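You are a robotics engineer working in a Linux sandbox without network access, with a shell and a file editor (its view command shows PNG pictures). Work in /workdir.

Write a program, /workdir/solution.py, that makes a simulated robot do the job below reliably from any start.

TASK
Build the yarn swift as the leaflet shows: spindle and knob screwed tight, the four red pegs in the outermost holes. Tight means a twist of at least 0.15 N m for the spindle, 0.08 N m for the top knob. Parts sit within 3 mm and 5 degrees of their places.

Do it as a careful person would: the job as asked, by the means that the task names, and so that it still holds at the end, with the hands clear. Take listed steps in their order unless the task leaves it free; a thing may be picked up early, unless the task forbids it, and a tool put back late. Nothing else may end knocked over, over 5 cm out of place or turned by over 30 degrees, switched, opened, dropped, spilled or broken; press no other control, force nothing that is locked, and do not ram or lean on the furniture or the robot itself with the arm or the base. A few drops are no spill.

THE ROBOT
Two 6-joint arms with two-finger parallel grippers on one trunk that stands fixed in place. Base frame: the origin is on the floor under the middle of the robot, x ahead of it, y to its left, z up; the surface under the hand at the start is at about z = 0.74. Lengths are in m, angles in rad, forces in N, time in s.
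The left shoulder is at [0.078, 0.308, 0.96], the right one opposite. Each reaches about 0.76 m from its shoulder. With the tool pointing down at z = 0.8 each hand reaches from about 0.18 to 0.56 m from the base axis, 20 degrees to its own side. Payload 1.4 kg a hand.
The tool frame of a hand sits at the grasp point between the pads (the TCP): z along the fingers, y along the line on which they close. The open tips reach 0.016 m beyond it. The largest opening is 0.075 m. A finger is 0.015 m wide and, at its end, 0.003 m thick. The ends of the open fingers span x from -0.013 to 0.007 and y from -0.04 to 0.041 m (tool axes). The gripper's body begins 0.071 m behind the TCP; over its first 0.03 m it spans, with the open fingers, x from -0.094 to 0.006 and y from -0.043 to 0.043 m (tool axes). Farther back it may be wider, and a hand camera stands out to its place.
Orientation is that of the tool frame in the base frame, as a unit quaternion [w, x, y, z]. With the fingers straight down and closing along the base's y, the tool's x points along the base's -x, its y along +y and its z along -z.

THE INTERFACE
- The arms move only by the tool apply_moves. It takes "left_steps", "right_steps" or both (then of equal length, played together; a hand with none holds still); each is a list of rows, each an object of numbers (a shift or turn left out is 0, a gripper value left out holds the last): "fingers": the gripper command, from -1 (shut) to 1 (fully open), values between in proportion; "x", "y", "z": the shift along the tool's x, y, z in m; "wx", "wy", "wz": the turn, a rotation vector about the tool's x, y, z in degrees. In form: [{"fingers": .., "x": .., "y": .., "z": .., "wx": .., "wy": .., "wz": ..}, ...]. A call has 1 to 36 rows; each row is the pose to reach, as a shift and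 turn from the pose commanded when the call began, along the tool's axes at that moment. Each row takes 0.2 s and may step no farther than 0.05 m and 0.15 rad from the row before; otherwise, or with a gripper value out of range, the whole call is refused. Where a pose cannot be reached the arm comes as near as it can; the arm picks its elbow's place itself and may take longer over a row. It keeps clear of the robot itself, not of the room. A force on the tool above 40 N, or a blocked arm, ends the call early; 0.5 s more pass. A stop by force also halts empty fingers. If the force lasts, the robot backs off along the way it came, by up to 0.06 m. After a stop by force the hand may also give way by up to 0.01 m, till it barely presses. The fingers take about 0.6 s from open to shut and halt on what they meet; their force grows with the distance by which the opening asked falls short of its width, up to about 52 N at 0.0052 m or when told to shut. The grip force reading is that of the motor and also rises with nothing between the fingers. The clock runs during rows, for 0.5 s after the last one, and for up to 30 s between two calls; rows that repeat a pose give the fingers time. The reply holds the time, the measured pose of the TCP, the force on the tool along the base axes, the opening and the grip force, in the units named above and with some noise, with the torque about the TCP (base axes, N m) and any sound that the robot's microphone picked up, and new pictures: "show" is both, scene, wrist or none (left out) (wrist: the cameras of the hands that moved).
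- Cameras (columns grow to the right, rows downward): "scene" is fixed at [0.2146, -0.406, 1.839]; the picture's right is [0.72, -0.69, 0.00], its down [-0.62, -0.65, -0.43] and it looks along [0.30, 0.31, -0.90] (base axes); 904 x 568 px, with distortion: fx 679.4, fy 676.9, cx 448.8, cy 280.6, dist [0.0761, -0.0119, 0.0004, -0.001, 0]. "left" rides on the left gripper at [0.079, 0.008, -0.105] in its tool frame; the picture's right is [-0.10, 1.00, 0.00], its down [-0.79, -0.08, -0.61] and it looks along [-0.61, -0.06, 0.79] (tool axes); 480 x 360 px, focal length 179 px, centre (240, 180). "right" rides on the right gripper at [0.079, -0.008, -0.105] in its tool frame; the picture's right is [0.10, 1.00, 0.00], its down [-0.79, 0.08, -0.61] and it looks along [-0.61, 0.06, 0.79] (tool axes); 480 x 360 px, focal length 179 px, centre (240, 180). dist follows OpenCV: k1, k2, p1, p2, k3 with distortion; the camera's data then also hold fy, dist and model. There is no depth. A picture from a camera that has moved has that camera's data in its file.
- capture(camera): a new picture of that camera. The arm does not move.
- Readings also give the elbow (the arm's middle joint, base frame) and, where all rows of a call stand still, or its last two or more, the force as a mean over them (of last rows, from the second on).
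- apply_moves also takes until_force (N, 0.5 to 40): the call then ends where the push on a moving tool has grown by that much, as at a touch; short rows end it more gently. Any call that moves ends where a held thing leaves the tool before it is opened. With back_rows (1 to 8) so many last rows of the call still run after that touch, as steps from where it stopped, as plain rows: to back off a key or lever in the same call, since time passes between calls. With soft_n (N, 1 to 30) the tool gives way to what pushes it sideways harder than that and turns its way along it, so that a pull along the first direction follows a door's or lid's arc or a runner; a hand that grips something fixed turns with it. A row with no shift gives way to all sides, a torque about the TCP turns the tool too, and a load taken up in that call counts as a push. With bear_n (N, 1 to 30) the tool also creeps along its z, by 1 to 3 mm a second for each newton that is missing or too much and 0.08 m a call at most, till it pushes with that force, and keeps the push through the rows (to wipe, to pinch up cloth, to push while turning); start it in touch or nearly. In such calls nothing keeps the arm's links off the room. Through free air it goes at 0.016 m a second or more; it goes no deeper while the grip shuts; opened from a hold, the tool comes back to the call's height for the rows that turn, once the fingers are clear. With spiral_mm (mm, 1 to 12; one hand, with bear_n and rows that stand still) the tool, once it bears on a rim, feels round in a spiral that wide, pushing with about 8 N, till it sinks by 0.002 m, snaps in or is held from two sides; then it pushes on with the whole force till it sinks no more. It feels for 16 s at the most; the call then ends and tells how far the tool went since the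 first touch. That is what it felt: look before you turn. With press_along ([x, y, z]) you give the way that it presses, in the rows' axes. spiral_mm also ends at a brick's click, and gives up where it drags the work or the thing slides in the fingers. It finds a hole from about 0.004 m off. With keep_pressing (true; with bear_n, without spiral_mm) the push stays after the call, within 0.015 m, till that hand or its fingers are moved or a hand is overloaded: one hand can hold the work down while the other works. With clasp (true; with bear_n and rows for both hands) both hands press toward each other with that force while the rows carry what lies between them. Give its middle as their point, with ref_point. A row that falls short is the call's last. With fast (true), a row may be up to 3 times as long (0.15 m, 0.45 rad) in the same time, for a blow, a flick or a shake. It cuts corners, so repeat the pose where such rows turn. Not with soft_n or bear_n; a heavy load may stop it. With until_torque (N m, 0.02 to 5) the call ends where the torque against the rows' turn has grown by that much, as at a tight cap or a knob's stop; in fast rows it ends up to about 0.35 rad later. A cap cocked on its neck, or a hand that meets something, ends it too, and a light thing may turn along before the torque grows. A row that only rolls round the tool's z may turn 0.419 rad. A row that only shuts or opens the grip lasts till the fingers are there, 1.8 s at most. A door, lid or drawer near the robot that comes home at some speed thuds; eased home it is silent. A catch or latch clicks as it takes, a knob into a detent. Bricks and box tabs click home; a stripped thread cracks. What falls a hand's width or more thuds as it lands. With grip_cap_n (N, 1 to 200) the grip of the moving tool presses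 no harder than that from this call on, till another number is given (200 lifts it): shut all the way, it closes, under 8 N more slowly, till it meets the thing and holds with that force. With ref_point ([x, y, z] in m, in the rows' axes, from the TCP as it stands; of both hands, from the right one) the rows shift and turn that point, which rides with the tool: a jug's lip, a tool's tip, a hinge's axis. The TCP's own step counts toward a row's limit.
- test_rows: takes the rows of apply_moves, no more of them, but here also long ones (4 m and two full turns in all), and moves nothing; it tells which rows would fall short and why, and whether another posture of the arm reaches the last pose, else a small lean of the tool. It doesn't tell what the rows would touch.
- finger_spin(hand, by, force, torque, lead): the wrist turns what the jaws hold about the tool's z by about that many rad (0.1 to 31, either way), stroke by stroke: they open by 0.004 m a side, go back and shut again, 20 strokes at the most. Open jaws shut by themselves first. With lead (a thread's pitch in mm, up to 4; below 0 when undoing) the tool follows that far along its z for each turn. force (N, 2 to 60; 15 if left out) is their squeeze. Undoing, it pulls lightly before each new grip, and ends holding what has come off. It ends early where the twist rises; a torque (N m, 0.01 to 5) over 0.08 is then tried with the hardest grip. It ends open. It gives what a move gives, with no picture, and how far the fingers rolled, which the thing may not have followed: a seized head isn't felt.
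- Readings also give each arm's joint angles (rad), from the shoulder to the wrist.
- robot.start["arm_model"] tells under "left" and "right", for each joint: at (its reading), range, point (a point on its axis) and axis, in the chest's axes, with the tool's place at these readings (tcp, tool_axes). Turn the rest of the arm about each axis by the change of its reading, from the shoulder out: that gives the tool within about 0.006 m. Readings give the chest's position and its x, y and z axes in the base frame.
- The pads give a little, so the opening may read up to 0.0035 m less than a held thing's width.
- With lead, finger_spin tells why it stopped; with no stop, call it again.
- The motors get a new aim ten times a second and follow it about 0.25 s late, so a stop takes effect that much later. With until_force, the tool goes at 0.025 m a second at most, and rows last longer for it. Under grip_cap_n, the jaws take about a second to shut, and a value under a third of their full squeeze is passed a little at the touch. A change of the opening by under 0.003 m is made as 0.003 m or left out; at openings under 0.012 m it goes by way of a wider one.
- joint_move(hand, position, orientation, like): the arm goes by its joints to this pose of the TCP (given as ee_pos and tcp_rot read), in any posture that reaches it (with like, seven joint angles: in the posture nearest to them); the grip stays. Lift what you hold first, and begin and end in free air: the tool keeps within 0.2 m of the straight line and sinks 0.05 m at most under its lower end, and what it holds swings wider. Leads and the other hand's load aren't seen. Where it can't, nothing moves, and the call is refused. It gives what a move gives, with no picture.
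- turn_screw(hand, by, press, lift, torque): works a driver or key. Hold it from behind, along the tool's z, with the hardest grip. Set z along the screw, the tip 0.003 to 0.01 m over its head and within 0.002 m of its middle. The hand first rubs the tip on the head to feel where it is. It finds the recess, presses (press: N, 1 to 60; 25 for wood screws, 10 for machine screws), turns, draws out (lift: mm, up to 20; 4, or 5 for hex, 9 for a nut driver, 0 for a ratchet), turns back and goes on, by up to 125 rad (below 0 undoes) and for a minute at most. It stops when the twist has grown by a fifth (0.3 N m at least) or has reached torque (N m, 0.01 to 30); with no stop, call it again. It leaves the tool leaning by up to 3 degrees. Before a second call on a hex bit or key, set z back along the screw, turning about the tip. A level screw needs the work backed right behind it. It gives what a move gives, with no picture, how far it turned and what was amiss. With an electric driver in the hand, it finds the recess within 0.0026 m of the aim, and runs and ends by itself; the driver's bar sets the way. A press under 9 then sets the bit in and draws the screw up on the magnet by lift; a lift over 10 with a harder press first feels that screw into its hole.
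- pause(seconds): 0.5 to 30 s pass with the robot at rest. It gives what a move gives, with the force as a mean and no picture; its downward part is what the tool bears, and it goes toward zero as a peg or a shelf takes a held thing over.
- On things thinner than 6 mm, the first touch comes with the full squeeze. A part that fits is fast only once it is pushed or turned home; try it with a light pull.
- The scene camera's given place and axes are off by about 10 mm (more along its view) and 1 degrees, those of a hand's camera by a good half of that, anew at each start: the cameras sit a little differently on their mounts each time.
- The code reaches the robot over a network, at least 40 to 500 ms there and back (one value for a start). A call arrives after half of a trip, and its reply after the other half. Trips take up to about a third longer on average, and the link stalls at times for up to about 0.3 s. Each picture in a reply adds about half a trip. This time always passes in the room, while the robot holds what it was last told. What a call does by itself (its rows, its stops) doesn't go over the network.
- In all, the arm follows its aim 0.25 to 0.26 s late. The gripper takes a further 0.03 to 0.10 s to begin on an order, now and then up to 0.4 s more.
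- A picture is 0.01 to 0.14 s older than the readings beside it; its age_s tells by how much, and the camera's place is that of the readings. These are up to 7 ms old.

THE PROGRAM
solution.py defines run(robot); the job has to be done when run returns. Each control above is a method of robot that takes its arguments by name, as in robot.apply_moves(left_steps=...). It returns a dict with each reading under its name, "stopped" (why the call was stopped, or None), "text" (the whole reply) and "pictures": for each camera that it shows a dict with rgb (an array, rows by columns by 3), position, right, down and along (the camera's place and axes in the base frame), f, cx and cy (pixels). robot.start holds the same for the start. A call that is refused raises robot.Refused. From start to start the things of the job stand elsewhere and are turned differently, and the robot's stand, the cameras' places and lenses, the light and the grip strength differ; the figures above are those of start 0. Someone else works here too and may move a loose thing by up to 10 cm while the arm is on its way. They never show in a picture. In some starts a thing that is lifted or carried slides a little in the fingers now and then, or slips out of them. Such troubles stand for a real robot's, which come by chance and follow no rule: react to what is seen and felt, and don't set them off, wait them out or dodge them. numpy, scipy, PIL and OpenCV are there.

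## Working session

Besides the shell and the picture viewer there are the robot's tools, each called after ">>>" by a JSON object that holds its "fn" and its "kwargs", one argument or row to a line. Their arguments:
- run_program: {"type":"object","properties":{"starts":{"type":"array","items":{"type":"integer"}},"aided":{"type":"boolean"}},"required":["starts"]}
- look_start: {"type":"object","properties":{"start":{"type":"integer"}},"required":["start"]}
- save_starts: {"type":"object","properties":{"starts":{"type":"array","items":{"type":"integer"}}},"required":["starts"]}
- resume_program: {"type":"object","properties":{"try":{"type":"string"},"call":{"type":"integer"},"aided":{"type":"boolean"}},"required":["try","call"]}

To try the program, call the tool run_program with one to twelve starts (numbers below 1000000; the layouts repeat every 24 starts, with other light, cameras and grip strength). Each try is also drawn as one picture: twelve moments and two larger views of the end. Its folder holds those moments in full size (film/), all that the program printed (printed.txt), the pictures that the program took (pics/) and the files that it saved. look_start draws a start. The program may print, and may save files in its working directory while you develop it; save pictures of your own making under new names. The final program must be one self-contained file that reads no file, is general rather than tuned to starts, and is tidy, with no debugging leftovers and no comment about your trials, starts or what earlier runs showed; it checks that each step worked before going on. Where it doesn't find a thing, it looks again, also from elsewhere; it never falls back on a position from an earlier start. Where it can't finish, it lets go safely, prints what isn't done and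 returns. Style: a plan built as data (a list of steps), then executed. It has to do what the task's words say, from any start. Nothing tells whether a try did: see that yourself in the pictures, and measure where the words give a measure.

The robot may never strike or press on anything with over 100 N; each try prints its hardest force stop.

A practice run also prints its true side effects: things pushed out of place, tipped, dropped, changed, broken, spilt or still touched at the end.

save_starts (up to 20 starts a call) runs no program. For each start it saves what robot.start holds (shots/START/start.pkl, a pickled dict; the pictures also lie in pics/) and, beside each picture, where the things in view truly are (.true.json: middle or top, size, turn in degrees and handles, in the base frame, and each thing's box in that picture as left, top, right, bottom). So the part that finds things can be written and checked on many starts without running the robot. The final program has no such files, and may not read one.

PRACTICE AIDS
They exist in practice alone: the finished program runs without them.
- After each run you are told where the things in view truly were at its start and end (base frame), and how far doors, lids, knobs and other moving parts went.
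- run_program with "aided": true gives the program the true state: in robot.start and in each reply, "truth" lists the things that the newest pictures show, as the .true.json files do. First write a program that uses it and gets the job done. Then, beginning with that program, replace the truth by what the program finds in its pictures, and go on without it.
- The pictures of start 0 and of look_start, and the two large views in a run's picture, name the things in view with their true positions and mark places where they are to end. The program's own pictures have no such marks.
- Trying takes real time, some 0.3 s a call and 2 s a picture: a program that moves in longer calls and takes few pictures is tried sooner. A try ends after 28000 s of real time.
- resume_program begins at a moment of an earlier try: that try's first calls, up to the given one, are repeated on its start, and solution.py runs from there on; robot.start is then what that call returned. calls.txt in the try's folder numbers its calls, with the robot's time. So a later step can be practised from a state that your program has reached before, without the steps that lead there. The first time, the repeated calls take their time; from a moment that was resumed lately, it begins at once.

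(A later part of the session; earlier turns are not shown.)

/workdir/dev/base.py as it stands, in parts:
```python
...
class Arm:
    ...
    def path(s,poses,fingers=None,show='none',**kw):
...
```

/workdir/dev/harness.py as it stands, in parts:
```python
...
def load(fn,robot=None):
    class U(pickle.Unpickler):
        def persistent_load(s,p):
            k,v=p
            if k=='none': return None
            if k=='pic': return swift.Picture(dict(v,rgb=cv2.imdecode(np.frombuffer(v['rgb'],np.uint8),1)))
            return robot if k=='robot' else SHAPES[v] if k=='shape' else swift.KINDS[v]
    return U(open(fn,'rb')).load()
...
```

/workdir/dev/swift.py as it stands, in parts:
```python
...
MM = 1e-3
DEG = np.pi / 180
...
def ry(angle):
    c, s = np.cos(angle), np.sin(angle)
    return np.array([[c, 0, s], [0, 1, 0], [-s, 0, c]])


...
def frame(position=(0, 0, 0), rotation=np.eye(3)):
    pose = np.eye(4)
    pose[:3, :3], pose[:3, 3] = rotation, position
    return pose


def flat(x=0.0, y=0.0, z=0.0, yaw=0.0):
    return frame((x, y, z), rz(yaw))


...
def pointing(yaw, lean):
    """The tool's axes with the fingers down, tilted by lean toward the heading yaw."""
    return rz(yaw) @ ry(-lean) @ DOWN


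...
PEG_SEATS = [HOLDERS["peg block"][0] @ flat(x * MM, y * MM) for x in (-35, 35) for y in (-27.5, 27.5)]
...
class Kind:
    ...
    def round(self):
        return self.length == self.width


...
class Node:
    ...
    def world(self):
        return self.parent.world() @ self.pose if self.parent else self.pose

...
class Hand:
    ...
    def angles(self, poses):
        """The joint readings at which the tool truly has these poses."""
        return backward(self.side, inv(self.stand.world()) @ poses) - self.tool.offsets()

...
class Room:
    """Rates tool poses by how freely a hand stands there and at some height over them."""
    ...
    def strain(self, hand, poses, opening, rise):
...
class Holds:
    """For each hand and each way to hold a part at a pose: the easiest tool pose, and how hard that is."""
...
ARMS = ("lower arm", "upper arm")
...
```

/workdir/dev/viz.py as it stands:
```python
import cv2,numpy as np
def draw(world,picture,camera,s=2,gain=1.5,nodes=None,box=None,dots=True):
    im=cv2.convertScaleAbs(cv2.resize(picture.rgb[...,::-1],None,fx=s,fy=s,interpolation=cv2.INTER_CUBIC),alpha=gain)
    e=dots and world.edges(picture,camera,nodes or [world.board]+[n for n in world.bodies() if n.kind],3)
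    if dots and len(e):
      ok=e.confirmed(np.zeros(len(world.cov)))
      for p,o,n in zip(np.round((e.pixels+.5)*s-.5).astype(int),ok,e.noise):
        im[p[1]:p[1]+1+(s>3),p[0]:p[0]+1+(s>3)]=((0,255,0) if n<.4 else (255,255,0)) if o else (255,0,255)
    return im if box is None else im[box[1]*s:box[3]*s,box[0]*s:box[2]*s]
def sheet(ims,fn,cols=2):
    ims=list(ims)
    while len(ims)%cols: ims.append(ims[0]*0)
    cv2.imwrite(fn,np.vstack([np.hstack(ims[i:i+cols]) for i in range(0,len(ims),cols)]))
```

View /workdir/runs/060_start182/film.png

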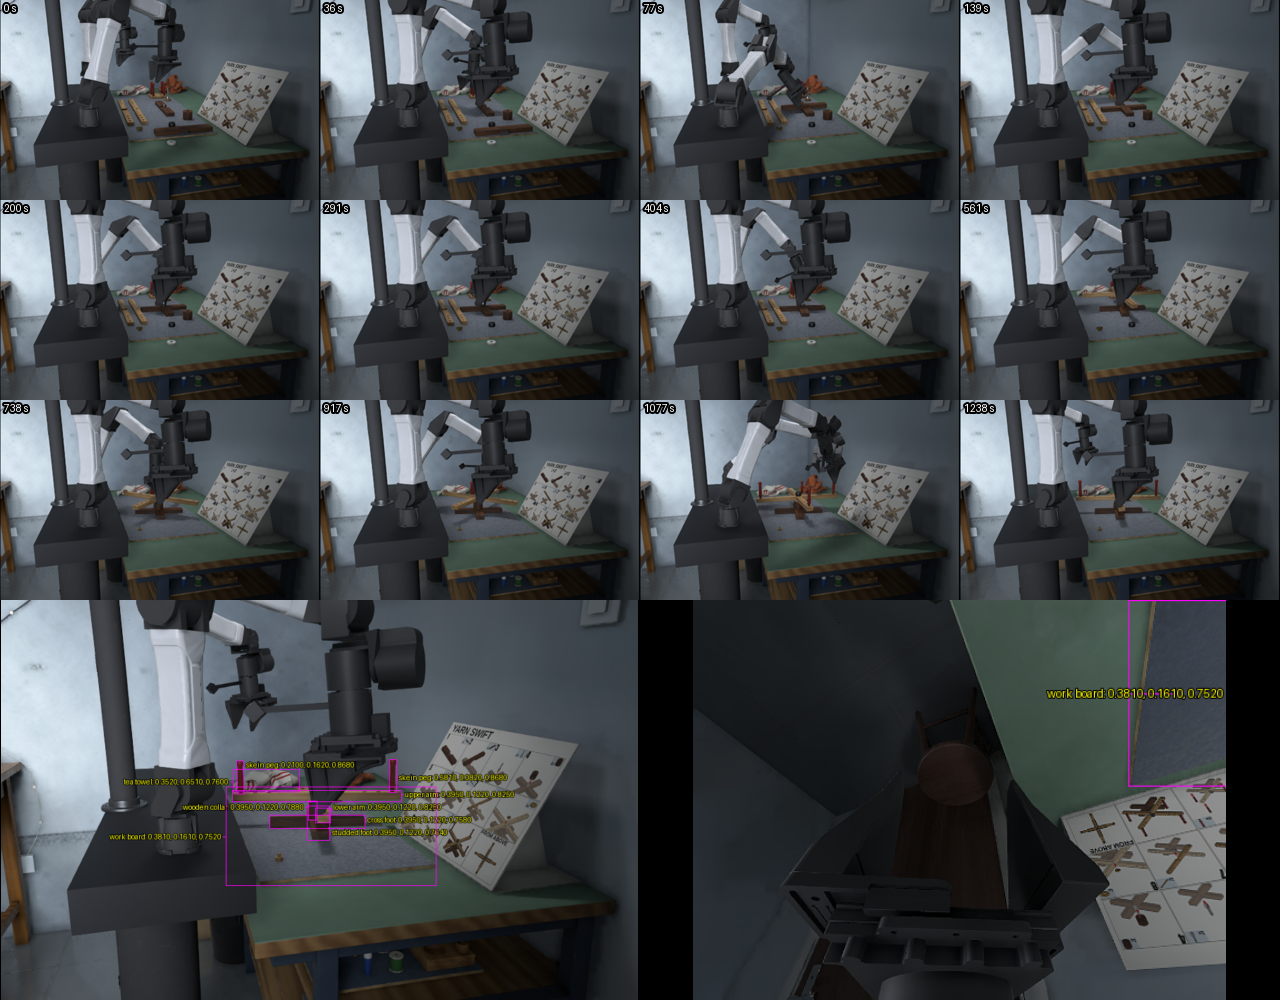

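```bash
cd /workdir; grep -l "left the tool" runs/*/trace.txt runs/*/printed.txt runs/*/calls.txt 2>/dev/null
```

```text
runs/043_start52/trace.txt
runs/059_start165/trace.txt
runs/059_start170/trace.txt
runs/060_start168/trace.txt
runs/012_start8/printed.txt
runs/014_start1/printed.txt
```

```bash
cd /workdir && grep -h -A1 "left the tool" runs/043_start52/trace.txt runs/059_start165/trace.txt runs/059_start170/trace.txt runs/060_start168/trace.txt | cut -c1-260; python3 - <<'P'
import pickle
for run,n in (('059_start165',444),('059_start168',461)):
    L=pickle.load(open(f'/workdir/runs/{run}/log.pkl','rb'))
    for k,name,kw,r in L:
        if k>=n-3 and k<n+12 and r.get('truth'):
            tr=r['truth'];tr=tr['things'] if isinstance(tr,dict) else tr
            print(run,k,[( [round(c*1e3) for c in t['centre']],t['yaw'],t['tilt']) for t in tr if t['name'] in('skein peg','lower arm','work board')])
P
ls runs/059_start165/snap | sort -n | tail -8; ls runs/059_start168/snap | sort -n | tail -8; ls runs/059_start165/obs | tail -30 | tr '\n' ' '
```

```text
   [16] the held thing left the tool
!! 1 @17 the cross foot is not where it was in fit>bring>take>glide>follow>send [([437, -274, 758], 1.0, 0)]
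--
   [443] the held thing left the tool
!! 14 @444 the peg 1 is not where it was in peg>fit>bring>place>travel>follow>send [([574, 220, 755], -177.0, 90)]
--
   [192] the held thing left the tool
!! 6 @193 the lower arm is not where it was in mount>fit>bring>place>travel>follow>send [([278, 50, 757], -90.0, 0)]
--
   [227] the held thing left the tool
!! 6 @228 the lower arm is not where it was in mount>fit>bring>take>glide>follow>send [([289, -7, 757], -89.0, 0)]
059_start165 441 [([430, 121, 825], 88.0, 0), ([622, 489, 796], -92.0, 0), ([552, 491, 796], -92.0, 0), ([620, 434, 796], -92.0, 0), ([550, 436, 796], -91.0, 0), ([482, 168, 752], -92.0, 0)]
059_start165 442 [([430, 121, 825], 88.0, 0), ([622, 489, 796], -92.0, 0), ([552, 491, 796], -92.0, 0), ([620, 434, 796], -92.0, 0), ([551, 436, 819], -91.0, 0), ([482, 168, 752], -92.0, 0)]
059_start165 443 [([430, 121, 825], 88.0, 0), ([622, 489, 796], -92.0, 0), ([552, 491, 796], -92.0, 0), ([620, 434, 796], -92.0, 0), ([574, 220, 755], -177.0, 90), ([482, 168, 752], -92.0, 0)]
059_start165 444 [([430, 121, 825], 88.0, 0), ([622, 489, 796], -92.0, 0), ([552, 491, 796], -92.0, 0), ([620, 434, 796], -92.0, 0), ([574, 220, 755], -177.0, 90), ([482, 168, 752], -92.0, 0)]
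059_start165 445 [([430, 121, 825], 88.0, 0), ([622, 489, 796], -92.0, 0), ([552, 491, 796], -92.0, 0), ([620, 434, 796], -92.0, 0), ([574, 220, 755], -177.0, 90), ([482, 168, 752], -92.0, 0)]
059_start165 446 [([430, 121, 825], 88.0, 0), ([622, 489, 796], -92.0, 0), ([552, 491, 796], -92.0, 0), ([620, 434, 796], -92.0, 0), ([574, 220, 755], -177.0, 90), ([482, 168, 752], -92.0, 0)]
059_start165 447 [([430, 121, 825], 88.0, 0), ([622, 489, 796], -92.0, 0), ([552, 491, 796], -92.0, 0), ([620, 434, 796], -92.0, 0), ([574, 220, 755], -177.0, 90), ([482, 168, 752], -92.0, 0)]
059_start165 448 [([430, 121, 825], 88.0, 0), ([622, 489, 796], -92.0, 0), ([552, 491, 796], -92.0, 0), ([620, 434, 796], -92.0, 0), ([574, 220, 755], -177.0, 90), ([482, 168, 752], -92.0, 0)]
059_start165 449 [([430, 121, 825], 88.0, 0), ([622, 489, 796], -92.0, 0), ([552, 491, 796], -92.0, 0), ([620, 434, 796], -92.0, 0), ([574, 220, 755], -177.0, 90), ([482, 168, 752], -92.0, 0)]
059_start165 450 [([430, 121, 825], 88.0, 0), ([622, 489, 796], -92.0, 0), ([552, 491, 796], -92.0, 0), ([620, 434, 796], -92.0, 0), ([574, 220, 755], -177.0, 90), ([482, 168, 752], -92.0, 0)]
059_start165 451 [([430, 121, 825], 88.0, 0), ([622, 489, 796], -92.0, 0), ([552, 491, 796], -92.0, 0), ([620, 434, 796], -92.0, 0), ([574, 220, 755], -177.0, 90), ([482, 168, 752], -92.0, 0)]
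059_start165 452 [([430, 121, 825], 88.0, 0), ([622, 489, 796], -92.0, 0), ([552, 491, 796], -92.0, 0), ([620, 434, 796], -92.0, 0), ([574, 220, 755], -177.0, 90), ([482, 168, 752], -92.0, 0)]
059_start165 453 [([430, 121, 825], 88.0, 0), ([622, 489, 796], -92.0, 0), ([552, 491, 796], -92.0, 0), ([620, 434, 796], -92.0, 0), ([574, 220, 755], -177.0, 90), ([482, 168, 752], -92.0, 0)]
059_start165 454 [([430, 121, 825], 88.0, 0), ([622, 489, 796], -92.0, 0), ([552, 491, 796], -92.0, 0), ([620, 434, 796], -92.0, 0), ([574, 220, 755], -177.0, 90), ([482, 168, 752], -92.0, 0)]
059_start165 455 [([430, 121, 825], 88.0, 0), ([622, 489, 796], -92.0, 0), ([552, 491, 796], -92.0, 0), ([620, 434, 796], -92.0, 0), ([574, 220, 755], -177.0, 90), ([482, 168, 752], -92.0, 0)]
059_start168 458 [([406, 117, 825], -89.0, 2), ([562, 325, 796], -89.0, 0), ([492, 324, 796], -89.0, 0), ([563, 270, 796], -89.0, 0), ([405, -69, 877], -140.0, 4), ([440, -3, 752], -89.0, 0)]
059_start168 459 [([406, 117, 825], -89.0, 1), ([562, 325, 796], -89.0, 0), ([492, 324, 796], -89.0, 0), ([563, 270, 796], -89.0, 0), ([405, -69, 879], -140.0, 4), ([440, -3, 752], -89.0, 0)]
059_start168 460 [([406, 117, 825], -89.0, 0), ([562, 325, 796], -89.0, 0), ([492, 324, 796], -89.0, 0), ([563, 270, 796], -89.0, 0), ([502, -187, 755], -140.0, 90), ([440, -3, 752], -89.0, 0)]
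059_start168 461 [([406, 117, 825], -89.0, 0), ([562, 325, 796], -89.0, 0), ([492, 324, 796], -89.0, 0), ([563, 270, 796], -89.0, 0), ([502, -187, 755], -140.0, 90), ([440, -3, 752], -89.0, 0)]
059_start168 462 [([406, 117, 825], -89.0, 0), ([562, 325, 796], -89.0, 0), ([492, 324, 796], -89.0, 0), ([563, 270, 796], -89.0, 0), ([502, -187, 755], -140.0, 90), ([440, -3, 752], -89.0, 0)]
059_start168 463 [([406, 117, 825], -89.0, 0), ([562, 325, 796], -89.0, 0), ([492, 324, 796], -89.0, 0), ([563, 270, 796], -89.0, 0), ([502, -187, 755], -140.0, 90), ([440, -3, 752], -89.0, 0)]
059_start168 464 [([406, 117, 825], -89.0, 0), ([562, 325, 796], -89.0, 0), ([492, 324, 796], -89.0, 0), ([563, 270, 796], -89.0, 0), ([502, -187, 755], -140.0, 90), ([440, -3, 752], -89.0, 0)]
059_start168 465 [([406, 117, 825], -89.0, 0), ([562, 325, 796], -89.0, 0), ([492, 324, 796], -89.0, 0), ([563, 270, 796], -89.0, 0), ([502, -187, 755], -140.0, 90), ([440, -3, 752], -89.0, 0)]
059_start168 466 [([406, 117, 825], -89.0, 0), ([562, 325, 796], -89.0, 0), ([492, 324, 796], -89.0, 0), ([563, 270, 796], -89.0, 0), ([502, -187, 755], -140.0, 90)]
059_start168 467 [([406, 117, 825], -89.0, 0), ([562, 325, 796], -89.0, 0), ([492, 324, 796], -89.0, 0), ([563, 270, 796], -89.0, 0), ([502, -187, 755], -140.0, 90), ([440, -3, 752], -89.0, 0)]
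059_start168 468 [([406, 117, 825], -89.0, 0), ([562, 325, 796], -89.0, 0), ([492, 324, 796], -89.0, 0), ([563, 270, 796], -89.0, 0), ([502, -187, 755], -140.0, 90)]
059_start168 469 [([406, 117, 825], -89.0, 0), ([562, 325, 796], -89.0, 0), ([492, 324, 796], -89.0, 0), ([563, 270, 796], -89.0, 0), ([502, -187, 755], -140.0, 90), ([440, -3, 752], -89.0, 0)]
059_start168 470 [([406, 117, 825], -89.0, 0), ([562, 325, 796], -89.0, 0), ([492, 324, 796], -89.0, 0), ([563, 270, 796], -89.0, 0), ([502, -187, 755], -140.0, 90), ([440, -3, 752], -89.0, 0)]
059_start168 471 [([406, 117, 825], -89.0, 0), ([562, 325, 796], -89.0, 0), ([492, 324, 796], -89.0, 0), ([563, 270, 796], -89.0, 0), ([502, -187, 755], -140.0, 90), ([440, -3, 752], -89.0, 0)]
059_start168 472 [([406, 117, 825], -89.0, 0), ([562, 325, 796], -89.0, 0), ([492, 324, 796], -89.0, 0), ([563, 270, 796], -89.0, 0), ([502, -187, 755], -140.0, 90), ([440, -3, 752], -89.0, 0)]
437.pkl
444.pkl
485.pkl
505.pkl
507.pkl
548.pkl
574.pkl
577.pkl
314.pkl
332.pkl
425.pkl
433.pkl
461.pkl
474.pkl
503.pkl
517.pkl
0537.pkl 0538.pkl 0539.pkl 0540.pkl 0541.pkl 0542.pkl 0543.pkl 0545.pkl 0546.pkl 0547.pkl 0548.pkl 0553.pkl 0554.pkl 0555.pkl 0556.pkl 0557.pkl 0558.pkl 0559.pkl 0561.pkl 0562.pkl 0563.pkl 0564.pkl 0566.pkl 0567.pkl 0568.pkl 0569.pkl 0570.pkl 0571.pkl 0572.pkl 0574.pkl 
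```

```bash
cd /workdir && export OMP_NUM_THREADS=1 OPENBLAS_NUM_THREADS=1 && cat > dev/t_slant.py <<'P'
import sys;sys.path.insert(0,'/workdir/dev')
from harness import *
from swift import *
class R: pass
def slant(phi,waist=62):
    back=(16*abs(np.sin(phi))+5.5*abs(np.cos(phi))-6.8)/abs(np.sin(phi))
    return frame((0,0,waist*MM),pointing(0,phi))@flat(z=-back*MM)
LY=frame((0,0,7.3*MM),ry(90*DEG))@flat(z=-0.048)
for run,n in (('059_start165',444),('059_start168',461)):
    b,_=load(f'/workdir/runs/{run}/snap/{n}.pkl',None);W=b.world;p=b.parts['peg 1'];k=p.kind
    room=Room(W,[p]);print(run,'trunk',W.trunk.world()[:2,3],'arm',b.parts['lower arm'].world()[:2,3])
    goals={(a,x):b.parts[a].world()@flat(x,0,.004) for a in ARMS for x in(.19,-.19)}
    goals['seat']=PEG_SEATS[0]
    for phi in(55,65,90):
        for g,pose in goals.items():
            H=Holds(b.hands,k,pose,room,.03,only=slant(phi*DEG))
            print(phi,g,pose[:2,3].round(2),H.strain.ravel().round(2),[h.angles(H.poses[i,0])[3:].round(1) for i,h in enumerate(b.hands)])
    print('direct pick: count of 12 headings, right/left; and with any slant')
    for x in np.arange(-.16,.17,.08):
        row=''
        for y in np.arange(-.35,.36,.1):
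            c=np.zeros(2,int);anyc=0
            for yaw in np.arange(0,360,30)*DEG:
                pose=flat(x,y,0,yaw)@LY
                c+=np.isfinite(Holds(b.hands,k,pose,room,.03,only=slant(55*DEG)).strain.ravel())
                anyc+=any(np.isfinite(Holds(b.hands,k,pose,room,.03,only=slant(f*DEG)).strain).any() for f in(55,70,90,110,125,-55,-70,-90,-110,-125))
            row+='%2d/%2d:%2d  '%(*c,anyc)
        print('%5.2f'%x,row)
P
time python3 dev/t_slant.py
```

```text
059_start165 trunk [-0.48 -0.18] arm [-0.05 -0.05]
55 ('lower arm', 0.19) [-0.05 -0.24] [0.14 0.18] [array([-0.3, -0.1, -0.1]), array([-0.2,  0.1,  0. ])]
55 ('lower arm', -0.19) [-0.05  0.14] [ inf 0.13] [array([ 2.4, -0.3, -2.8]), array([-0.3, -0.1, -0.1])]
55 ('upper arm', 0.19) [-0.24 -0.05] [0.15 0.3 ] [array([-0.2,  0.1,  0. ]), array([ 0.1, -0.6, -0.5])]
55 ('upper arm', -0.19) [ 0.14 -0.04] [ inf 0.24] [array([2.4, 0.5, 2.8]), array([-0., -0., -0.])]
55 seat [0.06 0.27] [ inf 0.16] [array([ 0.9, -0.8, -0.9]), array([-0.5,  0.1,  0. ])]
65 ('lower arm', 0.19) [-0.05 -0.24] [0.13 0.16] [array([-0.6, -0.1, -0. ]), array([-0.5,  0.1,  0. ])]
65 ('lower arm', -0.19) [-0.05  0.14] [1.18 0.15] [array([0.1, 0. , 0. ]), array([-0.6, -0.6, -0.3])]
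65 ('upper arm', 0.19) [-0.24 -0.05] [0.14 0.41] [array([-0.6,  0.1,  0. ]), array([ 0. , -1. , -0.8])]
65 ('upper arm', -0.19) [ 0.14 -0.04] [0.6 0.2] [array([-0. ,  0.1,  0. ]), array([-0.4, -0.1, -0. ])]
65 seat [0.06 0.27] [ inf 0.15] [array([ 0.7, -0.9, -0.8]), array([-0.8,  0.1,  0. ])]
90 ('lower arm', 0.19) [-0.05 -0.24] [0.3  0.17] [array([-1.3, -1.3, -0. ]), array([-1.2,  1.1,  0. ])]
90 ('lower arm', -0.19) [-0.05  0.14] [0.34  inf] [array([-0.8,  0. , -0. ]), array([ 2.5, -1.1, -3.1])]
90 ('upper arm', 0.19) [-0.24 -0.05] [0.32  inf] [array([-1.4,  1.3, -0. ]), array([ 2.4, -0.4,  3.1])]
90 ('upper arm', -0.19) [ 0.14 -0.04] [0.29 0.17] [array([-0.9,  0.1,  0. ]), array([-1.2, -0.3,  0. ])]
90 seat [0.06 0.27] [inf inf] [array([-0.3, -1.2, -0. ]), array([-1.7, -0.4, -0. ])]
direct pick: count of 12 headings, right/left; and with any slant
-0.16  6/ 0:12   3/ 0:12   0/ 1:12   0/ 0: 0   0/ 2:12   0/ 5:12   0/ 3:12   0/ 3:10  
-0.08  5/ 0:12   1/ 0: 4   0/ 0: 0   0/ 0: 0   1/ 0: 1   0/ 2: 4   0/ 1:12   0/ 2:10  
 0.00  2/ 0:12   2/ 0: 9   1/ 0: 4   0/ 0: 0   0/ 0: 1   0/ 1:10   0/ 1:11   0/ 1: 6  
 0.08  1/ 0:12   1/ 0: 8   1/ 0: 4   0/ 0: 0   0/ 1: 8   0/ 2: 9   0/ 1: 1   0/ 0: 0  
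 0.16  0/ 0: 6   0/ 0: 2   0/ 0: 0   0/ 0: 0   0/ 0: 4   0/ 1: 5   0/ 0: 0   0/ 0: 0  
059_start168 trunk [-0.44  0.01] arm [-0.03  0.12]
55 ('lower arm', 0.19) [-0.03  0.31] [ inf 0.14] [array([0.7, 0.5, 0.4]), array([-0.3,  0.1,  0.1])]
55 ('lower arm', -0.19) [-0.03 -0.07] [0.14 0.17] [array([-0.3, -0. ,  0. ]), array([-0.3, -0.1, -0. ])]
55 ('upper arm', 0.19) [-0.22  0.12] [0.16 0.33] [array([-0.2,  0.3,  0.2]), array([0.3, 0.7, 0.7])]
55 ('upper arm', -0.19) [0.16 0.12] [inf 0.2] [array([2.4, 0.4, 2.8]), array([-0.2, -0.1, -0. ])]
55 seat [0.06 0.27] [ inf 0.13] [array([ 0.8, -0.8, -0.7]), array([-0.7,  0.1,  0.1])]
65 ('lower arm', 0.19) [-0.03  0.31] [0.56 0.2 ] [array([-0.,  0.,  0.]), array([-0.5,  0.7,  0.4])]
65 ('lower arm', -0.19) [-0.03 -0.07] [0.12 0.15] [array([-0.6, -0. ,  0. ]), array([-0.6, -0.1, -0. ])]
65 ('upper arm', 0.19) [-0.22  0.12] [0.14 0.47] [array([-0.6,  0.3,  0.2]), array([ 0.1, -1.1, -0.9])]
65 ('upper arm', -0.19) [0.16 0.12] [0.44 0.18] [array([-0.1,  0.1,  0.1]), array([-0.5, -0.3, -0.1])]
65 seat [0.06 0.27] [ inf 1.12] [array([ 0.6, -0.9, -0.6]), array([-1.1,  0.1,  0. ])]
90 ('lower arm', 0.19) [-0.03  0.31] [0.29  inf] [array([-0.9,  0. ,  0. ]), array([2.2, 1.1, 3.1])]
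90 ('lower arm', -0.19) [-0.03 -0.07] [0.43 0.2 ] [array([-1.4, -1.3,  0. ]), array([-1.3,  1.1,  0. ])]
90 ('upper arm', 0.19) [-0.22  0.12] [0.29  inf] [array([-1.4,  1.3,  0. ]), array([ 2.2, -0.6,  3.1])]
90 ('upper arm', -0.19) [0.16 0.12] [0.26 0.2 ] [array([-0.9,  0.1,  0. ]), array([-1.1,  1.1,  0. ])]
90 seat [0.06 0.27] [inf inf] [array([-0.4, -1.1,  0. ]), array([-2.1,  0.1, -0. ])]
direct pick: count of 12 headings, right/left; and with any slant
-0.16  9/ 0:12   7/ 0:11   6/ 0:12   2/ 0:12   0/ 1: 9   0/ 1: 1   0/ 0:12   0/ 2: 9  
-0.08  8/ 0:12   6/ 0:12   5/ 1:12   2/ 2:10   0/ 2: 3   0/ 0: 0   1/ 0: 7   0/ 1: 5  
 0.00  5/ 0:12   4/ 0:12   2/ 0:12   1/ 0: 3   0/ 0: 2   0/ 0: 0   0/ 0: 1   0/ 0: 0  
 0.08  3/ 0:12   4/ 0:12   1/ 0:12   1/ 0:10   1/ 0: 8   0/ 0: 2   0/ 0: 1   0/ 0: 0  
 0.16  1/ 0:12   2/ 0:12   1/ 0:12   1/ 0: 6   0/ 1: 2   0/ 0: 0   0/ 0: 2   0/ 0: 2  
real	0m10.764s
user	0m10.626s
sys	0m0.060s
```

```bash
cd /workdir && export OMP_NUM_THREADS=1 OPENBLAS_NUM_THREADS=1 && rm -rf tmp/src_060 && cp -r src tmp/src_060 && cp dev/final.py tmp/solution_060.py && grep -n "\.round\b" src/*.py | cut -c1-170; grep -n "misfit()\[[^2]\|miss\[" src/*.py | cut -c1-170
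```

```text
src/c_vision.py:541:        for yaw in [0] if kind.round else np.arange(0, np.pi, 16 / kind.length):
src/c_vision.py:543:            if kind.round:
src/e_planning.py:35:        return np.clip(np.round((points[..., :2] - self.CORNER) / self.CELL), 0, self.SIZE - 1).astype(np.int32)
src/e_planning.py:119:    return np.array([flat(yaw=yaw * DEG) for yaw in range(0, 360, 10 if kind.round else 180)])
src/e_planning.py:169:    poses = np.array([flat(x, y, 0, yaw) for x, y in spots for yaw in ([0] if part.kind.round else [0, np.pi / 2])])
src/e_planning.py:180:    start = Holds(first, kind, part.world(), room, 0.03, (0,) if kind.round else ROLLS, hold)
src/f_bench.py:45:    return goal @ flat(yaw=turn if part.kind.round else turn - wrap(turn, np.pi))
src/f_bench.py:121:            cov = doubt(5, 5, 1.5, 0.7, 0.7, 0 if kind.round else 3)
src/f_bench.py:125:            if seen.convincing(kind) and (kind.round or loaded or self.is_bar(picture, camera, part, pose, seen)):
src/g_skills.py:17:    if part.kind.round:
src/g_skills.py:39:            for way, swing in product((0, 8, 16, 24), [0] if part.kind.round else [0, -12, 12])]
src/g_skills.py:115:        part.steady = part.kind.round
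src/g_skills.py:129:        part.stray, part.steady = stray, part.kind.round
src/g_skills.py:167:        joint.part.stray = wavering(joint.part, 1.2, 5, 3 if joint.part.kind.round else 8)
src/g_skills.py:261:        part.play = None if part.kind.round else spread(0.05, 0.05, 0, 0.02, 0.02, 0.4)
src/g_skills.py:95:            if np.hypot(*miss[:2]) < 2 * MM and abs(miss[2]) < np.clip(grip.tips, 1.2, 2.2) * MM:
src/g_skills.py:137:            if np.linalg.norm(joint.aside()) < 2 * MM and np.linalg.norm(joint.misfit()[3:]) < DEG:
src/g_skills.py:212:                TRACE("(%.1f,%.1f,%.1f)" % tuple(joint.misfit()[:3] * 1e3))
src/g_skills.py:253:        if np.hypot(*miss[:2]) > 2.5 * MM or miss[2] > joint.near + 0.7 * MM:
src/g_skills.py:257:        height = miss[2] if joint.near > 5 * MM else 0
src/g_skills.py:259:        world.reset(part, base, goal @ flat(z=height, yaw=miss[5]), sigmas)
src/h_steps.py:122:            if np.hypot(*miss[:2]) < 0.018 and abs(miss[5]) < 2 * DEG:
src/h_steps.py:167:            if np.linalg.norm(joint.misfit()[3:5]) < 2.5 * DEG:
```

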